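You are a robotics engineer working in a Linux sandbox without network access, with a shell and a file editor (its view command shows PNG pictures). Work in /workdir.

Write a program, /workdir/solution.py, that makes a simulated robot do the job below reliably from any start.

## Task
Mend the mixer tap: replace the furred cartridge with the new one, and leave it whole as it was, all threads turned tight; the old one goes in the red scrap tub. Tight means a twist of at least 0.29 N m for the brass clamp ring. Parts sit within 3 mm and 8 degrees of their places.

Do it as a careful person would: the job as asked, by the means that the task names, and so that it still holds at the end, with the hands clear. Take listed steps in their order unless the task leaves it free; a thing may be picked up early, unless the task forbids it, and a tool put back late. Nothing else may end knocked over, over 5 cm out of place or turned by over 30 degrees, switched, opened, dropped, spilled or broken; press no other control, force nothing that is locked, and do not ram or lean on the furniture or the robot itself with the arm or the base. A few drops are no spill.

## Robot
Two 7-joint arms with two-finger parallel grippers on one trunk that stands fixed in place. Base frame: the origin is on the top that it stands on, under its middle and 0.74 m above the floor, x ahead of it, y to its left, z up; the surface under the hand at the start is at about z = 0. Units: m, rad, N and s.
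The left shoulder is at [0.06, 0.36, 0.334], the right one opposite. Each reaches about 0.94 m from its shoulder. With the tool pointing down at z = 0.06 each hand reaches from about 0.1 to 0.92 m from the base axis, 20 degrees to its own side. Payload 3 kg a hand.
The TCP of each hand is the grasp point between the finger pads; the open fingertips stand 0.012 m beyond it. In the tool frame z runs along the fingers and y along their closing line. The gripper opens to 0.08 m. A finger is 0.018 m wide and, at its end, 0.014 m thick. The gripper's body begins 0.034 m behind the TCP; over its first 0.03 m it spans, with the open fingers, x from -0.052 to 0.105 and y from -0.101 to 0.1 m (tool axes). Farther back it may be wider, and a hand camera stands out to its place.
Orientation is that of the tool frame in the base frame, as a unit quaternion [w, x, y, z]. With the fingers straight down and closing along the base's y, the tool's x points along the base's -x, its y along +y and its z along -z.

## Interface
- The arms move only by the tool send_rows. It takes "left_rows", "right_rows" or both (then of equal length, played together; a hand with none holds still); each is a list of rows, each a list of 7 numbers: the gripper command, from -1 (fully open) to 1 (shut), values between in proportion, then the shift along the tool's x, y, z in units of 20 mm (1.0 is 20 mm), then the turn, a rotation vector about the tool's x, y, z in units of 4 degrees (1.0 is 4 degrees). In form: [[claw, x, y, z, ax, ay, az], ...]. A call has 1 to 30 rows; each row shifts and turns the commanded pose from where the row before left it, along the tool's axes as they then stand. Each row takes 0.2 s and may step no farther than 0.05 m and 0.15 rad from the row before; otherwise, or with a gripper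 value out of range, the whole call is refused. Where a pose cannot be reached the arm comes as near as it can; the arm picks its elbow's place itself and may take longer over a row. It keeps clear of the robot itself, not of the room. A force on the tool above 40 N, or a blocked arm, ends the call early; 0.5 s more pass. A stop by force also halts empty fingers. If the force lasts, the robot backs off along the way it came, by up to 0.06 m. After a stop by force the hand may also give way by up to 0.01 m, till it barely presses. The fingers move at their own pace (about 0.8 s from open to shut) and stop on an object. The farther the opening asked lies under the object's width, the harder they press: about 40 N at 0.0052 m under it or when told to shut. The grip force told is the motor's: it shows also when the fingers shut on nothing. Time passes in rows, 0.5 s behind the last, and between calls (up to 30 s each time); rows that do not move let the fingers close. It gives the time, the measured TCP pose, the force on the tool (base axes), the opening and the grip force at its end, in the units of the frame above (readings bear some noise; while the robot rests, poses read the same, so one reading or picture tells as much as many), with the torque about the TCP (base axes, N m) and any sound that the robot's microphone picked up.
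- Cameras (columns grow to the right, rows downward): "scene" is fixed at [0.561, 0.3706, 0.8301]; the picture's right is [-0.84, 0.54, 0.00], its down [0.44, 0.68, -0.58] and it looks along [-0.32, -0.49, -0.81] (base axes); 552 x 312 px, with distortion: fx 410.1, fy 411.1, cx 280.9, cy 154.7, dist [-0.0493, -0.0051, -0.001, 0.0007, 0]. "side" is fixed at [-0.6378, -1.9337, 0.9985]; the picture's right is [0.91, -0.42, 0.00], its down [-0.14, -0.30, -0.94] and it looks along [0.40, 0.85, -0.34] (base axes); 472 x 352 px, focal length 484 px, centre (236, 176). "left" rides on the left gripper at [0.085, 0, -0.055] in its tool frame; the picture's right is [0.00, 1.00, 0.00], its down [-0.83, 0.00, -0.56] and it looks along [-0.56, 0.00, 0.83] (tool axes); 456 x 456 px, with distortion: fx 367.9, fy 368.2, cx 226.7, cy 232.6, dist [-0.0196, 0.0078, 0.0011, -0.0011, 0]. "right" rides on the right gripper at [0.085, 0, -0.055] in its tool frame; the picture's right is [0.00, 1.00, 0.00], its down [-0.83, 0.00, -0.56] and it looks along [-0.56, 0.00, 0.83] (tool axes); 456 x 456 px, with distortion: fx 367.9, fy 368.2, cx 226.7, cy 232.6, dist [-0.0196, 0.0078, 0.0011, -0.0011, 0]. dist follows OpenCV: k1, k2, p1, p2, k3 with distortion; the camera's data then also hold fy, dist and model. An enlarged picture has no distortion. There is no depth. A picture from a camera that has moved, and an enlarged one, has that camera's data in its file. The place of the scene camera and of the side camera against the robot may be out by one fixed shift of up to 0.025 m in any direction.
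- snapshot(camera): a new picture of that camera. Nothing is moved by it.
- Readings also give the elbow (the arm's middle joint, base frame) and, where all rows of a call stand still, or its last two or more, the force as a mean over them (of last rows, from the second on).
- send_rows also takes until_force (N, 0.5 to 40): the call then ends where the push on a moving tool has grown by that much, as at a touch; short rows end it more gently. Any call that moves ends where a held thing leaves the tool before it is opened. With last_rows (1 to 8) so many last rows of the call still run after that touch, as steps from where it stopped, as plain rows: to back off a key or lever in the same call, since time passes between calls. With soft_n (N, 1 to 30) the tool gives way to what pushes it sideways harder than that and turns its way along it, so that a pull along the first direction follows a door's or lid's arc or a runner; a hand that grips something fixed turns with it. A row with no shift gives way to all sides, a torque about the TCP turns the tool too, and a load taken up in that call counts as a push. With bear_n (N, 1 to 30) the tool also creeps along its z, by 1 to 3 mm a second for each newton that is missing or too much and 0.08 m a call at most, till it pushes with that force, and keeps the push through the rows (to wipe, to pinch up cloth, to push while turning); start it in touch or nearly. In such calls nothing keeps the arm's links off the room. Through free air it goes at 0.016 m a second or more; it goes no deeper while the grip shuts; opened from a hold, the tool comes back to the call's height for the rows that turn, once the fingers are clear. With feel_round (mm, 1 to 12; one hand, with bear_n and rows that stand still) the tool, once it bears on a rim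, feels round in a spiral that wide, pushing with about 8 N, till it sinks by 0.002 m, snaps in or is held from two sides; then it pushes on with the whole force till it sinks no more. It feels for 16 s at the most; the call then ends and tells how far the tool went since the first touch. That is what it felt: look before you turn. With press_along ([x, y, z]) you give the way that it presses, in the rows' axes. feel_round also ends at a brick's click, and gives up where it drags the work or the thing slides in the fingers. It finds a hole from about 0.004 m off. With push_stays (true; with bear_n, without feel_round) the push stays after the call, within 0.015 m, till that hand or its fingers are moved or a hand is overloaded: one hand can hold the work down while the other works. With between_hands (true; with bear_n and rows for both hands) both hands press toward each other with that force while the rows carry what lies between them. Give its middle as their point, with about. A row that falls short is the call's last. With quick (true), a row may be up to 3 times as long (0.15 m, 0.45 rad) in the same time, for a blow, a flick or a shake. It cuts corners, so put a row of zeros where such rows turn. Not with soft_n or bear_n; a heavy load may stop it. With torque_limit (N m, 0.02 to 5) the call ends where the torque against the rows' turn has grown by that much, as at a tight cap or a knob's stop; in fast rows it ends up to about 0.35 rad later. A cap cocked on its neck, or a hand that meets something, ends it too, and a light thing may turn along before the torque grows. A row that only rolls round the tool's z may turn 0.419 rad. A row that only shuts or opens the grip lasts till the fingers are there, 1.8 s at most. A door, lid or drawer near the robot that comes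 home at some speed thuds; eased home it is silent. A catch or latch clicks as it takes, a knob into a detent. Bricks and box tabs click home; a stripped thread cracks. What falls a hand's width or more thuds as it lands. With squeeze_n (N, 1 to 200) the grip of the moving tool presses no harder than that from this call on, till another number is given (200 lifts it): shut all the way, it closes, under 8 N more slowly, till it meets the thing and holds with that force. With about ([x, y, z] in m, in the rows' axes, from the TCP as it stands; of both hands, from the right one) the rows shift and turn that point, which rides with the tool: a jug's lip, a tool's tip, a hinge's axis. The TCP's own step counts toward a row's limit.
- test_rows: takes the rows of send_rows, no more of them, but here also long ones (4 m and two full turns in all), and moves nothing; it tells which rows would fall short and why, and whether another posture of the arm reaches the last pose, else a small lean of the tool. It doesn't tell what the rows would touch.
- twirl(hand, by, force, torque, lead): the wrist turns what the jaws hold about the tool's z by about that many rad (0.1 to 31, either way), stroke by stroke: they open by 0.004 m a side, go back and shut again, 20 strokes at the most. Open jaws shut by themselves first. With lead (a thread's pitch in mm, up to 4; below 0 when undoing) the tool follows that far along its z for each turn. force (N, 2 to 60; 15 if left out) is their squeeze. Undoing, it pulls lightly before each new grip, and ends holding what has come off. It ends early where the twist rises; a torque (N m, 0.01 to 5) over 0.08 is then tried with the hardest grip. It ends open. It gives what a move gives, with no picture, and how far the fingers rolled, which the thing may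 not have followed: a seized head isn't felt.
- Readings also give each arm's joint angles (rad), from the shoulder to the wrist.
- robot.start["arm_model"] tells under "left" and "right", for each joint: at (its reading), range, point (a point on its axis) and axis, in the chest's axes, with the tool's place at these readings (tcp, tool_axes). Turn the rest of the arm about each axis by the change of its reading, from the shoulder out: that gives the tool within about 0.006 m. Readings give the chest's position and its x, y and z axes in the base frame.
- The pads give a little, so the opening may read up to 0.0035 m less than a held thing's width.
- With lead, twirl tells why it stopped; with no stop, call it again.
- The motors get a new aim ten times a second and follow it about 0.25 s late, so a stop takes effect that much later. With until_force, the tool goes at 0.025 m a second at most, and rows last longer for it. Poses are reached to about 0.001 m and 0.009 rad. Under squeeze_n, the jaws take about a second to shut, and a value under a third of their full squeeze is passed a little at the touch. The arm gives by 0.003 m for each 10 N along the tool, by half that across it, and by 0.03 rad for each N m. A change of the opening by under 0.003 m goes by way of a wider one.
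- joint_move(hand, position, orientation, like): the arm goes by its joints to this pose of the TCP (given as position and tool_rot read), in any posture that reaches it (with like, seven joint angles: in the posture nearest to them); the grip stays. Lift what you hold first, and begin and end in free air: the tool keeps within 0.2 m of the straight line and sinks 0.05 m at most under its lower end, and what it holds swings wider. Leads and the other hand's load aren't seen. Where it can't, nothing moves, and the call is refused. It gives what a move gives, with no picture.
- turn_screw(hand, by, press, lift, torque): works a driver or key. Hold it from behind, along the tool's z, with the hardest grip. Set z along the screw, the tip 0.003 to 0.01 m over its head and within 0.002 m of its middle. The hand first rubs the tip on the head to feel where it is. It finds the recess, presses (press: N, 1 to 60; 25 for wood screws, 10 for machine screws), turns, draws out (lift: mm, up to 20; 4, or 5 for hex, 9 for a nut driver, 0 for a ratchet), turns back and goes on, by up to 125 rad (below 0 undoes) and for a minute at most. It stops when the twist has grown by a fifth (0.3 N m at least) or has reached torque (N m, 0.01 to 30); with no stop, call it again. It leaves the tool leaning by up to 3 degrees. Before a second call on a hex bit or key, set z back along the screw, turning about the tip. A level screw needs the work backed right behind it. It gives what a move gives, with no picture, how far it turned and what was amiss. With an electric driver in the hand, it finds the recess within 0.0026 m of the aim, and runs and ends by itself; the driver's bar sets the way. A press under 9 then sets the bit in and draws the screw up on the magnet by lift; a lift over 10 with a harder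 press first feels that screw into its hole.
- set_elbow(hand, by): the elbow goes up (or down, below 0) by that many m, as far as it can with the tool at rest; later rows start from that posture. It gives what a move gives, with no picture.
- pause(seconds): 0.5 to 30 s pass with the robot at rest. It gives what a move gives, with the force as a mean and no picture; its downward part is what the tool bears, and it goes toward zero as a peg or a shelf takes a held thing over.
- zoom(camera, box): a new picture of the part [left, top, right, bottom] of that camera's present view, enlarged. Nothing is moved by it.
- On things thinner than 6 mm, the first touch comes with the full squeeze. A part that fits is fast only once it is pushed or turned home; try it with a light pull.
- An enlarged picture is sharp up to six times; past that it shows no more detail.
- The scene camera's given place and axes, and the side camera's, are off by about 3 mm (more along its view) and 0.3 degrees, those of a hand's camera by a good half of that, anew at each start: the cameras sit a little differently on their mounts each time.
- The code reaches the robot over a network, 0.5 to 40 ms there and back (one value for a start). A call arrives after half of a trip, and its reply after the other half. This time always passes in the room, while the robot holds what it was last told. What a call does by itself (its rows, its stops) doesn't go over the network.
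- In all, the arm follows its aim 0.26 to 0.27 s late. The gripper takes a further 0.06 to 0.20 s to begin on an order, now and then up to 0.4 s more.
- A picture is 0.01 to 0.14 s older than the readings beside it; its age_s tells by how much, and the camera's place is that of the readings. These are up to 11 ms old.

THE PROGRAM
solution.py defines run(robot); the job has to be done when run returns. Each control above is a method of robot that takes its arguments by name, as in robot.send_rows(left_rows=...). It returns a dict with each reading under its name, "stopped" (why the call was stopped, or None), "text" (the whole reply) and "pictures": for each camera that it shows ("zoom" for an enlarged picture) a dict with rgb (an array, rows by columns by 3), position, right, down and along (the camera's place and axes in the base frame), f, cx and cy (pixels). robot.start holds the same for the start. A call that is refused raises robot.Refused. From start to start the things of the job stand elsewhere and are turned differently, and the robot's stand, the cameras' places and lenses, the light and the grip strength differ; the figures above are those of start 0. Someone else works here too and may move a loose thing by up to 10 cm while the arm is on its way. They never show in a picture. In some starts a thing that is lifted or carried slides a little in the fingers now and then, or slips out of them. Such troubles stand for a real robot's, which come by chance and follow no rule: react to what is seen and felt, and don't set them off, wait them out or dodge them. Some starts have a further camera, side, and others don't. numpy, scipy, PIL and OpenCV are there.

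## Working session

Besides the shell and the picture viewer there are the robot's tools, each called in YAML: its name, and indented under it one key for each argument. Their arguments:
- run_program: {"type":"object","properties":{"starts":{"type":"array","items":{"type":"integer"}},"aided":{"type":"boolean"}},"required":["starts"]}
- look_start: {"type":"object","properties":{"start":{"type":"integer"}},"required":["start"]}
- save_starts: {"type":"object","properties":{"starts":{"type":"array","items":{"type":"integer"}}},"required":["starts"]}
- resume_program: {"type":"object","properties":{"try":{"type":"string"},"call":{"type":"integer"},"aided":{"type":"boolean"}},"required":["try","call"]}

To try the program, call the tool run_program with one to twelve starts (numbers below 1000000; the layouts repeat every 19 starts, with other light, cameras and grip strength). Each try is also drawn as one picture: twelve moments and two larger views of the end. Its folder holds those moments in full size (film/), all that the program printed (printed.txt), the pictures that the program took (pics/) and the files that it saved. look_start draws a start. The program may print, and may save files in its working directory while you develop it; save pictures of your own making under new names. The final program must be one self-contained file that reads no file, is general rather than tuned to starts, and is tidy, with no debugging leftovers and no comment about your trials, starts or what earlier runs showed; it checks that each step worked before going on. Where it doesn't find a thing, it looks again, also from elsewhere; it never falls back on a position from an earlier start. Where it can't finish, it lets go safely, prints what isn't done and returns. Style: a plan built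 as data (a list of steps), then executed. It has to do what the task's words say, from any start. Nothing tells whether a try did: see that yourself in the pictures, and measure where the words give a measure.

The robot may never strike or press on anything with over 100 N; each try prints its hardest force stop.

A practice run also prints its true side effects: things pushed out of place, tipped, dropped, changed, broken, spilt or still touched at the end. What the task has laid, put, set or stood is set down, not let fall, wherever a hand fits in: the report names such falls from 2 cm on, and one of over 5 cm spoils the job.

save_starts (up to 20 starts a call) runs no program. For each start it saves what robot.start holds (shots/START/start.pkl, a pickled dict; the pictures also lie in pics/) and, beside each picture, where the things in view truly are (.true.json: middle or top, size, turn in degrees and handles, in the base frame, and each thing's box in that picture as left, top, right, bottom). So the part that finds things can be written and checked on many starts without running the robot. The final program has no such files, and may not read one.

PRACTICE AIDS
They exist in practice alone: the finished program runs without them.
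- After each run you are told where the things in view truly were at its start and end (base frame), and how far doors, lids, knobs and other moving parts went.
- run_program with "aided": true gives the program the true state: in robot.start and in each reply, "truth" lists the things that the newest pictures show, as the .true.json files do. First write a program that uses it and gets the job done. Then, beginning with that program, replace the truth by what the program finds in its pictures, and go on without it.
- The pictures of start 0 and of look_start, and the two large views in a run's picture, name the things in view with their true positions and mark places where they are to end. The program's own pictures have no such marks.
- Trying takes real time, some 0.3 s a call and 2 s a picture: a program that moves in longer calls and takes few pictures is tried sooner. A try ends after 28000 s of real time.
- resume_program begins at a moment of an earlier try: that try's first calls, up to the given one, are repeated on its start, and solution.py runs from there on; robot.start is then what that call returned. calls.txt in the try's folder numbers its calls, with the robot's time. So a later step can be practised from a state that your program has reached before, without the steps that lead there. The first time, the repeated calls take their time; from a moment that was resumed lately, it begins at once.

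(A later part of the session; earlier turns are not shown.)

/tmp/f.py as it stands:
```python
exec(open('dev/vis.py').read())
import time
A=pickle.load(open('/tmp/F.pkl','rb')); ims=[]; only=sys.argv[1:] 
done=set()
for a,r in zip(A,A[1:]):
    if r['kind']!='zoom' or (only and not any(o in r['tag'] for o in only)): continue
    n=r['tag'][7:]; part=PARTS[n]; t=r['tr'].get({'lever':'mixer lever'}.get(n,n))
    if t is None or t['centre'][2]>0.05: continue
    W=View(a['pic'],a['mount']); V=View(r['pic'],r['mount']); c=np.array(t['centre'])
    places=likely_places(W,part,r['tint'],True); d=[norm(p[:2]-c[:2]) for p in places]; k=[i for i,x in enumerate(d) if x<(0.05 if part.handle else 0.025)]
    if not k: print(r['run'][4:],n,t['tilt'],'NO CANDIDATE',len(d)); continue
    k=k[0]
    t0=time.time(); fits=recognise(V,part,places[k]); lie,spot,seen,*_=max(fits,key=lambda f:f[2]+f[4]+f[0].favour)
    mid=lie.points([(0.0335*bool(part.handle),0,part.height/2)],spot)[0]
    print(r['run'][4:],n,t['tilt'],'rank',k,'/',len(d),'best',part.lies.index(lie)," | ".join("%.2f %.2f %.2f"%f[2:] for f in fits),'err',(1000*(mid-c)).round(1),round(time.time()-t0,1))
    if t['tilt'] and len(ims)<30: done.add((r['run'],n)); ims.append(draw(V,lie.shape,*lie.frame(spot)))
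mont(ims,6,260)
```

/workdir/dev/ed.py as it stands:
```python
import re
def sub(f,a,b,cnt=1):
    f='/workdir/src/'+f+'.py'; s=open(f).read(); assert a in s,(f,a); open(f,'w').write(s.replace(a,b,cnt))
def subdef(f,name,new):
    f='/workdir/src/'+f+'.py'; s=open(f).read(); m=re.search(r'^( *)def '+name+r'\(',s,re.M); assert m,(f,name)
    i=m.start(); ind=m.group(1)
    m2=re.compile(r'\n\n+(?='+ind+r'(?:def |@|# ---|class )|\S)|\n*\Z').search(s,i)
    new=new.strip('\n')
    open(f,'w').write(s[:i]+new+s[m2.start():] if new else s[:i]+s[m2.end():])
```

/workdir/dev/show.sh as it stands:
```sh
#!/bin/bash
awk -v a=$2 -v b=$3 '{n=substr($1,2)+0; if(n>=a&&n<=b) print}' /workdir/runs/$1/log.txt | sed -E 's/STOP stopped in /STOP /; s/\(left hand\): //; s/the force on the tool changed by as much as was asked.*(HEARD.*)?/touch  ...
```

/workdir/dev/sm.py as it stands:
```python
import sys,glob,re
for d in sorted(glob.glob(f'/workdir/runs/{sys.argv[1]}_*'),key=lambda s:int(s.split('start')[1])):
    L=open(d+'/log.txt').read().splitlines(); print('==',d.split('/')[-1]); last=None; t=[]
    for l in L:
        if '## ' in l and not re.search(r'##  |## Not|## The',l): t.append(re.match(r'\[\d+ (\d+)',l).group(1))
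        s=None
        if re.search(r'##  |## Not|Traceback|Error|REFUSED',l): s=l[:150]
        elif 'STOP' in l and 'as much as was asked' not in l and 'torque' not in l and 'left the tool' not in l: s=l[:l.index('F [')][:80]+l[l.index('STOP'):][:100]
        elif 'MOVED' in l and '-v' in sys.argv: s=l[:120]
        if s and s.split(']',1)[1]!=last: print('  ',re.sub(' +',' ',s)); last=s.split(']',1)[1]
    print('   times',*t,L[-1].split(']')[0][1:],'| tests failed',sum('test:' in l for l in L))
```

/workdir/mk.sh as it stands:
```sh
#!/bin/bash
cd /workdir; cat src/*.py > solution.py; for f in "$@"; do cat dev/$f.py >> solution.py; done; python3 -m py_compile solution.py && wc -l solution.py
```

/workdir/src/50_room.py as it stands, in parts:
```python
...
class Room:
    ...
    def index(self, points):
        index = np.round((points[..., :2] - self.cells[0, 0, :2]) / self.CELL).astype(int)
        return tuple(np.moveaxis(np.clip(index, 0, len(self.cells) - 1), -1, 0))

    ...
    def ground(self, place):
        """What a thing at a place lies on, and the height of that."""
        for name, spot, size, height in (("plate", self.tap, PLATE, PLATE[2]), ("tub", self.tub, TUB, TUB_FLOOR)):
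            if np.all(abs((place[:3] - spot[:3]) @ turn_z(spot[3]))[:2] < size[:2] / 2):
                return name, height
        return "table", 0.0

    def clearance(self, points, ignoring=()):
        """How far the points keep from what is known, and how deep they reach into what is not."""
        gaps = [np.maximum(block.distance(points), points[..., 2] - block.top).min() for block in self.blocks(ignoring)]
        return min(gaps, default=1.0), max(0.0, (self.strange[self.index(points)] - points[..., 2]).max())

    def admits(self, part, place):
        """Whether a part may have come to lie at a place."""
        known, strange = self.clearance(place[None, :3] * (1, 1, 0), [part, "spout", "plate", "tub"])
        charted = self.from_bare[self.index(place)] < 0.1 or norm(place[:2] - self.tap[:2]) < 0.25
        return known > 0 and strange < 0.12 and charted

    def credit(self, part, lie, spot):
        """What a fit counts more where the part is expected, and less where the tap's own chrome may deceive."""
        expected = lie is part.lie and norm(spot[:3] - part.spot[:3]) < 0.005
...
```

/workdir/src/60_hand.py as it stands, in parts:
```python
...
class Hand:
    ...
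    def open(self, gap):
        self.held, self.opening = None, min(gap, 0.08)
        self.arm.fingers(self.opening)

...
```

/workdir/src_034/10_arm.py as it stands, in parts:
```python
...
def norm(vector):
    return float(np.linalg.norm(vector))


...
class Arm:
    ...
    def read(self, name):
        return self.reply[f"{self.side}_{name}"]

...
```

View /tmp/m.png

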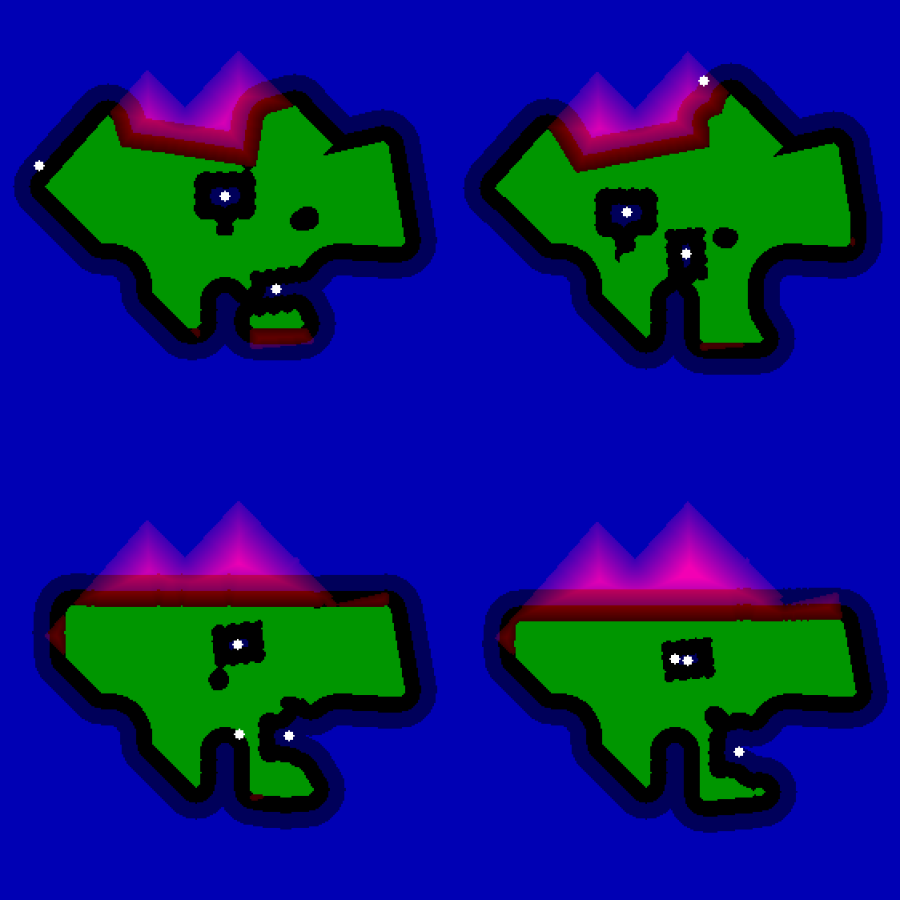

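```bash
cd /workdir && python3 - <<'EOF'
exec(open('dev/ed.py').read())
subdef('50_room','admits','''
    def admits(self, part, place):
        """Whether a part may have come to lie at a place. In falling, it may have pushed another one aside."""
        unlike = [other for other in self.parts if other.place == "table" and other.colour != part.colour]
        known, _ = self.clearance(place[None, :3] * (1, 1, 0), [part, *unlike, "spout", "plate", "tub"])
        charted = self.from_bare[self.index(place)] < 0.04 or self.ground(place)[0] == "tub"
        return known > 0 and (charted or norm(place[:2] - self.tap[:2]) < 0.2)
''')
EOF
./mk.sh trace inj
```

```text
2073 solution.py
```

run_program:
  starts: [33,36,39,23,41]
  aided: true

```text
start 33: the program ran to its end; ended at 770 s after 672 calls; force stops 0; side effects: none; picture: runs/036_start33/film.png
truly, at the start (base frame, m): new cartridge middle [0.263, -0.238, 0.036], turned -141.0 degrees; chrome dome middle [0.34, 0.0, 0.12], turned -90.0 degrees; mixer lever middle [0.306, 0.0, 0.155], turned -90.0 degrees; red scrap tub top [0.055, -0.16, 0.004], turned 96.0 degrees; leaflet middle [0.556, 0.099, 0.133], turned -99.0 degrees
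truly, at the end (base frame, m): chrome dome middle [0.34, 0.0, 0.12], turned -85.0 degrees; mixer lever middle [0.307, 0.0, 0.155], turned -89.0 degrees; furred cartridge middle [0.053, -0.163, 0.04], turned -35.0 degrees; red scrap tub top [0.053, -0.16, 0.004], turned 97.0 degrees; leaflet middle [0.556, 0.099, 0.133], turned -99.0 degrees; red scrap tub middle [0.053, -0.16, 0.02], turned -83.0 degrees
  SLIP MADE red stop ring
  the red stop ring has left the fingers
  SLIP MADE furred cartridge
  the furred cartridge has left the fingers
  tightened to 0.42 N m
The tap is mended.

start 36: the program ran to its end; ended at 781 s after 568 calls; force stops 0; side effects: none; picture: runs/036_start36/film.png
truly, at the start (base frame, m): new cartridge middle [0.209, -0.147, 0.036], turned -133.0 degrees; chrome dome middle [0.29, 0.15, 0.12], turned -90.0 degrees; mixer lever middle [0.256, 0.15, 0.155], turned -90.0 degrees; red scrap tub top [0.162, -0.035, 0.004], turned -176.0 degrees; leaflet middle [0.547, 0.119, 0.133], turned -79.0 degrees
truly, at the end (base frame, m): new cartridge middle [0.289, 0.151, 0.117], turned -90.0 degrees; chrome dome middle [0.29, 0.15, 0.12], turned -46.0 degrees; mixer lever middle [0.257, 0.151, 0.155], turned -91.0 degrees; furred cartridge middle [0.161, -0.035, 0.04], turned -123.0 degrees; red scrap tub top [0.161, -0.035, 0.004], turned -176.0 degrees; leaflet middle [0.547, 0.119, 0.133], turned -79.0 degrees; red scrap tub middle [0.161, -0.035, 0.02], turned 4.0 degrees; little body lotion bottle middle [0.31, -1.07, 0.036], turned -90.0 degrees; white dental kit middle [0.39, -1.07, 0.013], turned -90.0 degrees; blue dental kit middle [0.45, -1.07, 0.013], turned -90.0 degrees; little conditioner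 bottle middle [0.31, -1.14, 0.036], turned -90.0 degrees; little bath gel bottle middle [0.22, -1.14, 0.036], turned -90.0 degrees
  SLIP MADE lever
  the lever has left the fingers
  SLIP MADE chrome dome
  the chrome dome has left the fingers
  tightened to 0.40 N m
  the chrome dome has to be taken anew
The tap is mended.

start 39: the program ran to its end; ended at 841 s after 734 calls; force stops 0; side effects: none; picture: runs/036_start39/film.png
truly, at the start (base frame, m): new cartridge middle [0.236, 0.018, 0.036], turned -62.0 degrees; chrome dome middle [0.06, -0.2, 0.12], turned 90.0 degrees; mixer lever middle [0.094, -0.2, 0.155], turned 90.0 degrees; red scrap tub top [0.345, -0.04, 0.004], turned -84.0 degrees; red scrap tub middle [0.345, -0.04, 0.02], turned 96.0 degrees
truly, at the end (base frame, m): new cartridge middle [0.061, -0.2, 0.117], turned 90.0 degrees; chrome dome middle [0.06, -0.2, 0.12], turned 10.0 degrees; mixer lever middle [0.093, -0.199, 0.155], turned 91.0 degrees; furred cartridge middle [0.347, -0.041, 0.04], turned 109.0 degrees; red scrap tub top [0.345, -0.04, 0.004], turned -84.0 degrees; leaflet middle [-0.224, -0.171, 0.133], turned 84.0 degrees; red scrap tub middle [0.345, -0.04, 0.02], turned 96.0 degrees
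  SLIP MADE furred cartridge
  the furred cartridge has left the fingers
  SLIP MADE furred cartridge
  the furred cartridge has left the fingers
  tightened to 0.49 N m
The tap is mended.

start 23: the program ran to its end; ended at 623 s after 589 calls; force stops 0; side effects: none; picture: runs/036_start23/film.png
truly, at the start (base frame, m): new cartridge middle [0.123, -0.122, 0.036], turned 133.0 degrees; chrome dome middle [0.01, -0.2, 0.12], turned 90.0 degrees; mixer lever middle [0.043, -0.2, 0.155], turned 90.0 degrees; red scrap tub top [0.295, -0.04, 0.004], turned -84.0 degrees; red scrap tub middle [0.295, -0.04, 0.02], turned 96.0 degrees
truly, at the end (base frame, m): new cartridge middle [0.272, -0.008, 0.04], turned 151.0 degrees; red stop ring middle [0.301, 0.102, 0.005], turned 108.0 degrees; brass clamp ring middle [0.161, 0.019, 0.008], turned 101.0 degrees; chrome dome middle [0.24, -0.178, 0.017], turned 103.0 degrees; mixer lever middle [0.343, -0.244, 0.017], turned 42.0 degrees; furred cartridge middle [0.299, -0.046, 0.04], turned 98.0 degrees; red scrap tub top [0.295, -0.04, 0.004], turned -84.0 degrees; red scrap tub middle [0.295, -0.04, 0.02], turned 96.0 degrees
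  stopped in row 4 (left hand): the arm was blocked (arm near the other arm); the commanded pose is now the measured one
  SLIP MADE red stop ring
  the red stop ring has left the fingers
  SLIP MADE new cartridge
  the new cartridge has left the fingers
  the new cartridge does not stay in one place
  the new cartridge does not stay in one place
  the new cartridge does not stay in one place
  the new cartridge does not stay in one place
  the new cartridge does not stay in one place
  the new cartridge does not stay in one place
  the new cartridge does not stay in one place
Not done: fit the new cartridge; set the brass clamp ring on its thread; tighten the brass clamp ring; fit the red stop ring; fit the chrome dome; fit the lever; take the hand away

start 41: the program ran to its end; ended at 423 s after 262 calls; force stops 1, the hardest at 40 N; side effects: none; picture: runs/036_start41/film.png
truly, at the start (base frame, m): new cartridge middle [0.389, -0.231, 0.036], turned -69.0 degrees; chrome dome middle [0.34, 0.0, 0.12], turned -90.0 degrees; mixer lever middle [0.306, 0.0, 0.155], turned -90.0 degrees; red scrap tub top [0.055, -0.16, 0.004], turned 96.0 degrees; leaflet middle [0.579, 0.107, 0.133], turned -102.0 degrees
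truly, at the end (base frame, m): new cartridge middle [0.389, -0.231, 0.036], turned -69.0 degrees; red stop ring middle [0.26, -0.138, 0.005], turned -116.0 degrees; brass clamp ring middle [0.34, 0.0, 0.118], turned -55.0 degrees; chrome dome middle [0.199, -0.079, 0.017], turned -120.0 degrees; mixer lever middle [0.394, 0.161, 0.017], turned -131.0 degrees; furred cartridge middle [0.338, 0.001, 0.117], turned -92.0 degrees; red scrap tub top [0.055, -0.16, 0.004], turned 96.0 degrees; leaflet middle [0.579, 0.107, 0.133], turned -102.0 degrees
  the brass clamp ring has left the fingers
  no way to the brass clamp ring
  no way to the brass clamp ring
  no way to the brass clamp ring
  no way to the brass clamp ring
  no way to the brass clamp ring
  no way to the brass clamp ring
  no way to the brass clamp ring
Not done: unscrew the brass clamp ring; put the furred cartridge in the scrap tub; look at the new cartridge; fit the new cartridge; set the brass clamp ring on its thread; tighten the brass clamp ring; fit the red stop ring; fit the chrome dome; fit the lever; take the hand away
```

```bash
cd /workdir; python3 dev/sm.py 036 -v | grep -A14 -E "start(41|23)" | cut -c1-220; n=$(grep -m1 "has left the" runs/036_start41/log.txt | sed -E 's/\[([0-9]+) .*/\1/'); dev/show.sh 036_start41 $((n-22)) $((n+40)) 230 | grep -v "test:" | grep -v find_tub | head -70
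```

```text
== 036_start23
   [64 35s] send 30 [ 0.0747 -0.1704 0.2704] [164.9 7.3 0.4] STOP stopped in row 4 (left hand): the arm was blocked (arm near the other arm); the commanded pose 
   [64 35s] ## stopped in row 4 (left hand): the arm was blocked (arm near the other arm); the commanded pose is now the measured one
   [149 133s] ## SLIP MADE red stop ring
   [150 134s] ## the red stop ring has left the fingers
   [302 334s] ## SLIP MADE new cartridge
   [303 335s] ## the new cartridge has left the fingers
   [363 353s] MOVED furred cartridge [0.296, -0.04, 0.04] -> [0.299, -0.046, 0.04] 98.0 tilt 0
   [392 385s] ## the new cartridge does not stay in one place
   [589 623s] ## Not done: fit the new cartridge; set the brass clamp ring on its thread; tighten the brass clamp ring; fit the red stop ring; fit the ch
   times 0 2 31 77 110 144 268 306 309 589 623s | tests failed 104
== 036_start33
   [91 117s] ## SLIP MADE red stop ring
   [92 118s] ## the red stop ring has left the fingers
   [210 275s] ## SLIP MADE furred cartridge
--
== 036_start41
   [82 104s] send 1 {'squeeze_n': 200} [0.3393 0.0001 0.1339] [-52.3 0.3 0STOP stopped in row 1 (left hand): the force on the tool passed its limit at 40 N (the readings are 
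   [161 224s] ## the brass clamp ring has left the fingers
   [200 281s] ## no way to the brass clamp ring
   [262 423s] ## Not done: unscrew the brass clamp ring; put the furred cartridge in the scrap tub; look at the new cartridge; fit the new cartridge; set
   times 0 3 32 66 94 124 262 423s | tests failed 0
[139 187s] send 8 [0.3403 0.0006 0.1242] [-127.8 0.2 0.2] F [0.8, 0.7, 0.7] T 0.0 gap 0.0592 q[-0.3 0.4 1.2 2.5 -0.7 0.6 -0.8] 
[140 188s] send 1 [0.3401 0.0004 0.1243] [-127.4 0.2 0.1] F [1.1, -0.1, 0.2] T 0.01 gap 0.0592 
[141 190s] send 1 fingers [0.3402 0.0004 0.1243] [-127.3 0.2 0.1] F [0.06, 0.02, 0.37] T 0.01 gap 0.047 ('gf', 29.5) 
[142 193s] send 14 [ 0.3397 -0. 0.1249] [23. 0.1 -0.1] F [-4.4, 0.7, 3.9] T -0.03 gap 0.047 q[ 0.2 0.2 0.7 2.5 -0.2 0.5 1.5] 
[143 194s] send 5 {'until_force': 8} [ 0.3397 -0. 0.1249] [22.8 0.1 -0.1] F [-0.3, 0.2, 0.4] T 0.02 gap 0.047 STOP row 5 touch 
[144 196s] send 1 fingers [ 0.3397 -0. 0.1249] [22.8 0.1 -0.1] F [-0.16, -0.22, 0.03] T 0.01 gap 0.0591 
[145 198s] send 8 [ 0.34 -0.0003 0.125 ] [-127.5 0.2 0.1] F [-0.4, 0.5, -0.5] T 0.04 gap 0.0591 q[-0.3 0.3 1.1 2.5 -0.6 0.6 -0.9] 
[146 199s] send 1 [ 0.34 -0.0001 0.1249] [-127.4 0.2 0.1] F [0.0, -0.5, 0.4] T 0.03 gap 0.0591 
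[147 200s] send 1 fingers [0.3402 0.0004 0.1246] [-127.5 0.2 -0.2] F [-2.48, 1.41, 0.76] T 0.02 gap 0.0468 ('gf', 29.7) 
[148 204s] send 14 [ 0.3397 -0. 0.1252] [22.7 0.1 -0.1] F [0.3, 0.4, 0.3] T 0.04 gap 0.0468 q[ 0.2 0.2 0.7 2.5 -0.2 0.5 1.5] 
[149 205s] send 5 {'until_force': 8} [ 0.3397 -0. 0.1252] [22.5 0.1 -0.1] F [-0.3, -0.2, -0.1] T 0.02 gap 0.0468 STOP row 5 touch 
[150 206s] send 1 fingers [ 0.3397 -0. 0.1252] [22.5 0.1 -0.1] F [-0.14, 0.01, -0.32] T 0.02 gap 0.059 
[151 208s] send 8 [ 0.3409 -0.0006 0.1253] [-127.4 0.5 0.1] F [-0.1, 0.6, 0.2] T 0.03 gap 0.059 q[-0.2 0.3 1. 2.5 -0.5 0.5 -1. ] 
[152 209s] send 1 [ 0.3407 -0.0006 0.1253] [-127. 0.5 0.1] F [0.5, -0.2, 0.1] T 0.03 gap 0.059 
[153 210s] send 1 [ 0.3396 -0.0005 0.1251] [-126.9 -0.3 -0.2] F [-0.7, -0.1, -0.3] T -0.01 gap 0.059 
[154 211s] send 1 fingers [ 0.3396 -0.0005 0.125 ] [-126.9 -0.3 -0.2] F [0.13, 0.11, 0.1] T 0.0 gap 0.0473 ('gf', 30.7) 
[155 215s] send 14 [0.3404 0.0005 0.1263] [23.3 0.2 0. ] F [2.8, -0.8, 0.4] T 0.01 gap 0.0473 q[ 0.3 0.2 0.6 2.5 -0.2 0.5 1.4] 
[156 216s] send 5 {'until_force': 8} [0.3398 0.0004 0.1306] [23. 0.3 0.1] F [0.4, -0.8, -0.2] T -0.03 gap 0.0473 
[157 218s] send 7 [0.34 0.0001 0.1308] [-52.5 0.1 0.1] F [1.1, -2.4, -1.3] T 0.01 gap 0.0473 q[ 0.1 0.2 0.8 2.5 -0.3 0.5 0.2] 
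[158 221s] send 10 {'until_force': 25} [0.3402 0.0005 0.1501] [-52.1 0.1 0.1] F [-0.1, 0.0, -1.0] T -0.02 gap 0.0473 
[159 222s] send 3 [0.3401 0.0002 0.1636] [-52.1 0.1 0.1] F [0.3, -0.4, -0.1] T -0.01 gap 0.0472 
[160 223s] send 3 [0.3402 0.0006 0.1865] [-52.1 0.1 0.1] F [0.3, -0.7, 1.0] T 0.02 gap 0.0003 STOP row 3 the held thing left the tool; the commanded pose is now the measured one 
[161 224s] send 4 [0.3402 0.0007 0.1862] [-52.1 0.1 0.1] F [-0.09, -0.1, 0.08] T 0.01 gap 0.0003 
[161 224s] ## the brass clamp ring has left the fingers
[162 225s] send 1 fingers [0.3402 0.0007 0.1861] [-52.1 0.1 0.1] F [-0.19, -0.09, -0.29] T -0.02 gap 0.0473 
[164 226s] send 3 {'until_force': 20} [0.3396 0.0007 0.1994] [-52.1 0.1 0.1] F [0.3, 0.3, 1.0] T 0.0 gap 0.0473 
[166 228s] send 6 [ 0.3475 -0.0084 0.2786] [-52.1 19. 0.1] F [0.3, 0.3, -0.6] T 0.0 gap 0.0473 q[ 0. 0. 0.9 2.1 -0. 1.3 0. ] 
[167 229s] send 2 [ 0.3474 -0.0082 0.2784] [-52.2 19.1 0. ] F [-0.08, 0.09, 0.07] T -0.04 gap 0.0473 
[169 229s] recognise brass clamp ring at [ 0.3776 -0.0068] score 0.35 lie 0 [ 0.3573 -0.0255 0.012 -179.9591] was [ 0.3403 0.0006 0. -179.9591] true [0.34, 0.0, 0.118] (array([ 0.34, 0. , 0.11, -145. ]), 0)
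[170 233s] join 0 [ 0.3477 -0.0094 0.2801] [-52.1 18.8 0. ] F [-0.3, 0.5, -0.2] T 0.02 gap 0.0473 q[-0.6 0.5 1.6 2.1 -0.5 1.4 0.4] 
[172 235s] send 10 [ 0.3357 -0.0107 0.34 ] [-112.1 19. 0. ] F [-1.2, -0.8, 0.7] T 0.0 gap 0.0473 q[-0.6 0.7 1.9 2.1 -0.8 1.6 -0.4] 
[173 236s] send 2 [ 0.3356 -0.0105 0.3397] [-111.9 19. 0.1] F [0.07, 0.23, -0.06] T -0.02 gap 0.0473 
[175 239s] join 0 [0.3651 0.0855 0.4908] [-45.1 28. 0. ] F [-0.3, -0.5, 0.8] T -0.01 gap 0.0473 q[-0.9 0.5 2. 1.7 -0.3 2.1 0.3] 
[176 240s] send 2 [0.3639 0.0854 0.4909] [-45.1 27.9 0.1] F [0.09, -0.01, 0.35] T 0.05 gap 0.0473 
[178 240s] recognise brass clamp ring at [ 0.3408 -0.0303] score 0.45 lie 1 [ 0.3384 -0.0328 0.012 -179.9591] was [ 0.3403 0.0006 0. -179.9591] true [0.34, 0.0, 0.118] (array([ 0.34, 0. , 0.11, -145. ]), 0)
[179 246s] join 0 [ 0.2191 -0.1313 0.4925] [-79.6 26.2 0.2] F [0.0, -0.4, -0.4] T 0.01 gap 0.0473 q[ 0.3 0.5 1.3 1.3 -0.4 2.1 0.2] 
[180 246s] send 2 [ 0.2189 -0.1312 0.4926] [-79.7 26.1 0.1] F [-0.03, 0.07, 0.16] T -0.01 gap 0.0473 
[182 246s] recognise brass clamp ring at [0.3704 0.0186] score 0.43 lie 1 [ 0.3683 0.0215 0.012 -179.9591] was [ 0.3403 0.0006 0. -179.9591] true [0.34, 0.0, 0.118] (array([ 0.34, 0. , 0.11, -145. ]), 0)
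[183 251s] join 0 [ 0.2989 -0.2115 0.4338] [-70. 24.2 -0. ] F [-1.4, -0.4, -0.1] T 0.0 gap 0.0473 q[ 0.8 0.7 0.8 0.9 -0.4 2.1 0.2] 
[184 252s] send 2 [ 0.2992 -0.2114 0.4341] [-70. 24.1 0. ] F [-0.06, -0.19, 0.05] T 0.0 gap 0.0473 
[186 252s] recognise brass clamp ring at [0.364 0.0218] score 0.42 lie 1 [ 0.3615 0.0422 0.012 -179.9591] was [ 0.3403 0.0006 0. -179.9591] true [0.34, 0.0, 0.118] (array([ 0.34, 0. , 0.11, -145. ]), 0)
[187 252s] recognise brass clamp ring at [0.3565 0.0443] score 0.42 lie 1 [ 0.3615 0.0424 0.012 -179.9591] was [ 0.3403 0.0006 0. -179.9591] true [0.34, 0.0, 0.118] (array([ 0.34, 0. , 0.11, -145. ]), 0)
[188 258s] join 0 [0.5429 0.0207 0.4725] [-34.8 25.9 -0.2] F [-0.5, 0.4, -0.2] T 0.0 gap 0.0473 q[ 0.2 0.7 0.9 0.9 -0.4 2.2 0.2] 
[189 259s] send 2 [0.5427 0.0203 0.4725] [-34.9 25.9 -0.1] F [-0.33, 0.15, -0.21] T -0.01 gap 0.0473 
[191 259s] recognise brass clamp ring at [ 0.2956 -0.0123] score 0.47 lie 1 [ 0.2978 -0.0156 0.012 -179.9591] was [ 0.3403 0.0006 0. -179.9591] true [0.34, 0.0, 0.118] (array([ 0.34, 0. , 0.11, -145. ]), 0)
[192 264s] send 1 fingers [0.5427 0.0203 0.4724] [-34.9 25.9 -0.1] F [0.02, 0.14, -0.17] T 0.03 gap 0.0713 
[193 265s] send 1 fingers [0.5427 0.0203 0.4724] [-34.9 25.9 -0.1] F [-0.14, 0.08, -0.23] T -0.01 gap 0.0574 
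[194 266s] send 1 fingers [0.5427 0.0203 0.4723] [-34.9 25.9 -0.1] F [-0.05, -0.03, 0.0] T -0.02 gap 0.0714 
[195 268s] send 1 fingers [0.5427 0.0203 0.4723] [-34.9 25.9 -0.1] F [-0.05, -0.05, -0.14] T 0.04 gap 0.0575 
[196 269s] send 1 fingers [0.5427 0.0203 0.4722] [-34.9 25.9 -0.1] F [0.1, -0.12, 0.0] T 0.01 gap 0.0712 
[197 271s] send 1 fingers [0.5427 0.0203 0.4722] [-34.9 25.9 -0.1] F [0.02, -0.02, 0.1] T -0.01 gap 0.0574 
[198 272s] send 1 fingers [0.5427 0.0203 0.4722] [-34.9 25.9 -0.1] F [0.05, 0.09, -0.32] T 0.01 gap 0.0715 
[199 273s] send 1 fingers [0.5427 0.0203 0.4721] [-34.9 25.9 -0.1] F [0.19, -0.01, -0.08] T -0.03 gap 0.0575 
[200 281s] send 1 fingers [0.5427 0.0203 0.4721] [-34.9 25.9 -0.1] F [-0.08, 0.1, -0.23] T 0.01 gap 0.0 ('gf', 20.7) 
[200 281s] ## no way to the brass clamp ring
[201 285s] send 1 fingers [0.5427 0.0203 0.472 ] [-34.9 25.9 -0.1] F [0.26, 0.1, 0.23] T 0.02 gap 0.0121 
```

```bash
cd /workdir && dev/show.sh 036_start23 5 100 150 | grep -v "test:" | grep -v "send 2 "| head -30;  dev/show.sh 036_start23 300 400 230 | grep -v "test:" | grep -v find_tub | grep -v "send 2 "| head -60
```

```text
[5 7s] find_tub [ 0.2932 -0.0398 0. 95.8097] [0.295, -0.04, 0.02]
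[6 12s] join 0 [ 0.2192 -0.131 0.4923] [-79.9 26. -0.1] F [1.1, -0.6, -0.2] T 0.04 gap 0.08 q[ 0.3 0.5 1.3 1.3 -0.4 2.1 0.2] 
[8 13s] find_plates [(7.8, [0.012, -0.197, 0.0, -179.012]), (6.0, [0.011, -0.45, 0.0, -49.254]), (5.9, [-0.038, 0.021, 0.0, 77.4]), (5.6, [-0.042, -0.
[9 13s] find_tub [ 0.293 -0.0401 0. 96.1027] [0.295, -0.04, 0.02]
[11 21s] send 14 [ 0.0117 -0.1964 0.2708] [-45.1 10.2 -0. ] F [0.3, 0.4, 0.2] T 0.0 gap 0.08 q[ 0.5 0.4 1.2 2. -0.3 1.1 1.1] 
[16 24s] send 7 [ 0.0126 -0.1969 0.2706] [-94.7 10. -0.3] F [-0.4, -1.2, 0.7] T -0.01 gap 0.08 q[ 0.5 0.5 1.3 1.9 -0.5 1.3 0.4] 
[24 27s] send 6 [ 0.0499 -0.1514 0.3007] [-130.2 7.7 -0.1] F [0.5, -0.1, 0.0] T -0.01 gap 0.08 q[ 0.1 0.5 1.7 2.1 -0.6 1.3 -0.2] 
[29 30s] send 10 [ 0.011 -0.1978 0.2711] [165.2 10. -0.1] F [-0.6, 1.3, -0.1] T 0.0 gap 0.08 q[ 0.4 0.7 1.5 2.1 -1. 1.3 -1.1] 
[32 31s] adjust_tap 4 (array([ 0.0099, -0.2001, -0.0007, 0.06 ]), array([ 0.0001, 0.0014, -0.003 , 0.0005, 0.0013, 0.0008]))
[32 31s] ## take off the lever
[33 32s] send 1 fingers [ 0.0116 -0.1978 0.2713] [165.2 10.1 -0. ] F [-0.31, -0.37, 0.06] T -0.01 gap 0.062 
[64 35s] send 30 [ 0.0747 -0.1704 0.2704] [164.9 7.3 0.4] F [-0.3, -0.5, -0.1] T -0.01 gap 0.062 STOP row 4 the arm was blocked (arm near the other ar
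[64 35s] ## stopped in row 4 the arm was blocked (arm near the other arm); the commanded pose is now the measured one
[65 36s] send 1 fingers [ 0.0737 -0.1706 0.2704] [164.8 7.3 0.4] F [-0.33, 0.36, -0.07] T 0.0 gap 0.0742 
[67 37s] send 1 {'until_force': 20} [ 0.074 -0.1706 0.2702] [164.9 7.3 -0. ] F [-1.1, -0.6, 0.3] T 0.02 gap 0.0742 
[68 38s] send 1 fingers [ 0.0732 -0.1711 0.2701] [164.9 7.3 -0. ] F [0.24, -0.09, -0.05] T 0.0 gap 0.0621 
[88 45s] send 30 [0.269 0.0196 0.1999] [-53.4 0.3 -0. ] F [0.0, 0.0, 0.2] T 0.01 gap 0.0621 q[-0.9 0.7 1.8 2.6 -0.9 0.9 0.7] 
[89 49s] send 16 [ 0.0065 -0.2007 0.1996] [-8.8 0.1 0.3] F [-0.9, 0.9, 0.6] T -0.04 gap 0.0621 q[ 0.7 0.4 1.1 2.1 -0.5 0.9 1.9] 
[90 50s] send 1 [ 0.0069 -0.2005 0.1897] [-8.9 0.1 0.1] F [-0.1, -0.2, 0.7] T -0.01 gap 0.0621 
[91 50s] send 1 [ 0.0099 -0.2005 0.1908] [-8.9 0.1 0.1] F [0.0, -0.3, -0.3] T 0.01 gap 0.0621 
[92 53s] send 8 {'until_force': 4} [ 0.011 -0.2009 0.1548] [-8.9 0.1 0.1] F [-0.4, 0.6, 0.3] T 0.0 gap 0.0621 
[93 53s] send 1 [ 0.0104 -0.2002 0.1534] [-8.9 0.1 0.1] F [-0.4, 0.0, -1.0] T -0.04 gap 0.0621 
[94 55s] send 1 fingers [ 0.0105 -0.2002 0.1534] [-8.4 0.1 0.1] F [-0.04, 0.03, 0.07] T 0.05 gap 0.0414 ('gf', 43.3) 
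[95 58s] send 10 {'until_force': 25} [ 0.011 -0.1996 0.1733] [-8.4 0.1 0.1] F [0.7, 0.2, -1.3] T -0.01 gap 0.0414 HEARD pop 
[96 59s] send 3 [ 0.0101 -0.2001 0.1858] [-8.4 0.1 0.1] F [-0.2, 0.5, -1.4] T -0.02 gap 0.0414 
[100 66s] send 22 [ 0.3192 -0.219 0.1499] [-55.5 -0.2 -0.1] F [0.3, 0.4, -0.9] T 0.01 gap 0.0414 q[ 0.3 0.7 0.9 1.8 -0.7 0.9 0.6] 
[301 332s] send 26 [ 0.02 -0.1921 0.2002] [-135.7 0.1 0. ] F [0.4, 0.2, -0.3] T -0.01 gap 0.0379 q[ 0.5 0.5 1.2 2.2 -0.6 0.9 -0.3] 
[302 334s] send 1 fingers [ 0.02 -0.1921 0.2003] [-135.7 -0. 0.1] F [-0.08, -0.25, -0.32] T 0.01 gap 0.0 ('gf', 33.4) 
[302 334s] ## SLIP MADE new cartridge
[303 335s] send 4 [ 0.02 -0.1921 0.2003] [-135.7 -0. 0.1] F [-0.06, -0.15, 0.09] T -0.03 gap 0.0 
[303 335s] ## the new cartridge has left the fingers
[304 336s] send 1 fingers [ 0.02 -0.1921 0.2003] [-135.7 -0. 0.1] F [0.22, 0.02, 0.07] T 0.0 gap 0.0238 
[306 337s] send 1 {'until_force': 20} [ 0.02 -0.1921 0.2002] [-135.7 -0. 0.1] F [-0.6, -0.1, 0.5] T -0.02 gap 0.0238 
[330 344s] send 28 [ 0.025 -0.1197 0.2932] [-94.1 8.9 0.2] F [0.2, -0.9, -0.2] T 0.01 gap 0.0238 q[-0.3 0.2 2. 2.2 -0.2 1.2 0.1] 
[358 348s] send 9 [ 0.0794 -0.1484 0.3514] [-144.5 9. -0.3] F [0.1, 0.0, -0.6] T 0.0 gap 0.0238 q[-0.2 0.3 1.9 2.1 -0.4 1.3 -0.7] 
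[361 352s] join 0 [0.3646 0.0859 0.4908] [-44.8 28. -0.1] F [-0.1, 0.6, 0.2] T -0.03 gap 0.0238 q[-0.9 0.5 2. 1.8 -0.3 2.1 0.4] 
[363 353s] MOVED furred cartridge [0.296, -0.04, 0.04] -> [0.299, -0.046, 0.04] 98.0 tilt 0
[364 353s] recognise new cartridge at [ 0.2689 -0.0043] score 0.82 lie 0 [ 0.2709 -0.0092 0.004 61. ] was [ 0.0195 -0.1927 0. 0.06 ] true [0.272, -0.008, 0.04] (array([ 0.272, -0.008, 0.004, 61. ]), 0)
[365 356s] send 1 fingers [0.3646 0.0858 0.4907] [-44.9 28.1 -0.1] F [-0.15, -0.01, 0.04] T 0.01 gap 0.0481 
[367 358s] send 5 [ 0.2717 -0.0104 0.491 ] [-24. -0.1 0.2] F [0.7, 0.1, -0.4] T 0.01 gap 0.0481 q[-1.1 0.6 2.4 2.1 -0.4 1.6 1. ] 
[368 362s] send 14 [ 0.2722 -0.0084 0.1473] [-24.2 -0. -0.2] F [-0.8, -0.5, -0.4] T -0.02 gap 0.0481 q[-0.7 0.1 1.7 2.6 -0.1 0.5 0.7] 
[371 362s] recognise new cartridge at [ 0.272 -0.0046] score 0.75 lie 0 [ 0.2709 -0.009 0.004 331. ] was [ 0.2709 -0.0092 0.004 61. ] true [0.272, -0.008, 0.04] (array([ 0.272, -0.008, 0.004, 61. ]), 0)
[372 365s] send 1 fingers [ 0.272 -0.0084 0.1472] [-24.2 -0. -0.1] F [0.18, 0.15, 0.0] T -0.02 gap 0.0481 
[374 367s] send 9 [ 0.271 -0.0093 0.1501] [-84.5 0. 0. ] F [0.0, -0.5, 0.7] T 0.0 gap 0.0481 q[-0.6 0.2 1.6 2.6 -0.4 0.6 -0.1] 
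[375 368s] send 1 [ 0.2711 -0.0093 0.1468] [-84.3 0. 0. ] F [-0.7, -0.4, -0.3] T 0.03 gap 0.0481 
[378 369s] recognise new cartridge at [ 0.2687 -0.0088] score 0.74 lie 0 [ 0.2713 -0.0087 0.004 241. ] was [ 0.2709 -0.009 0.004 331. ] true [0.272, -0.008, 0.04] (array([ 0.272, -0.008, 0.004, 61. ]), 0)
[379 372s] send 1 fingers [ 0.2711 -0.0093 0.1472] [-84.3 0. 0. ] F [0.27, 0.0, -0.26] T 0.04 gap 0.0481 
[381 376s] send 17 [ 0.2712 -0.0094 0.1511] [155.6 -0.1 0.1] F [-0.1, -0.2, -1.1] T 0.01 gap 0.0481 q[-0.6 0.7 1.5 2.6 -1. 0.9 -1.8] 
[382 377s] send 1 [ 0.2709 -0.0093 0.1477] [155.8 -0.1 0.2] F [0.2, 0.4, 0.2] T 0.0 gap 0.0481 
[385 378s] recognise new cartridge at [ 0.2692 -0.0061] score 0.76 lie 0 [ 0.2715 -0.0089 0.004 151. ] was [ 0.2713 -0.0087 0.004 241. ] true [0.272, -0.008, 0.04] (array([ 0.272, -0.008, 0.004, 61. ]), 0)
[386 380s] send 1 fingers [ 0.2709 -0.0092 0.1478] [155.8 -0.1 0.1] F [0.0, -0.14, 0.16] T -0.05 gap 0.0481 
[388 383s] send 9 [ 0.2704 -0.0091 0.1503] [95.8 0.2 0. ] F [0.4, 0.4, 0.8] T 0.01 gap 0.0481 q[-0.6 0.9 1.6 2.6 -1.1 1. -2.8] 
[389 384s] send 1 [ 0.2708 -0.009 0.147 ] [96. 0.2 0. ] F [-0.1, 0.5, -0.4] T -0.02 gap 0.0481 
[392 385s] recognise new cartridge at [ 0.2685 -0.0072] score 0.76 lie 0 [ 0.271 -0.0092 0.004 61. ] was [ 0.2715 -0.0089 0.004 151. ] true [0.272, -0.008, 0.04] (array([ 0.272, -0.008, 0.004, 61. ]), 0)
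[392 385s] ## the new cartridge does not stay in one place
[393 387s] send 1 fingers [ 0.2707 -0.0091 0.1469] [96. 0.2 0. ] F [0.1, 0.06, 0.24] T -0.03 gap 0.0603 
[395 390s] send 11 {'until_force': 20} [ 0.2708 -0.0089 0.1996] [96. 0.2 0. ] F [-0.4, -0.4, -0.2] T 0.01 gap 0.0603 
[396 391s] send 1 fingers [ 0.2707 -0.0089 0.1996] [96. 0.2 0. ] F [0.08, 0.5, 0.15] T 0.03 gap 0.0479 
[398 398s] send 30 [ 0.2705 -0.0091 0.2004] [-39. 0. 0.] F [-0.5, -0.6, -0.1] T -0.01 gap 0.0479 q[-1.1 0.3 2.1 2.6 -0.3 0.7 0.6] 
[400 400s] send 3 [ 0.2703 -0.0101 0.147 ] [-24.1 0. 0. ] F [0.4, -0.4, 0.8] T 0.0 gap 0.0479 
```

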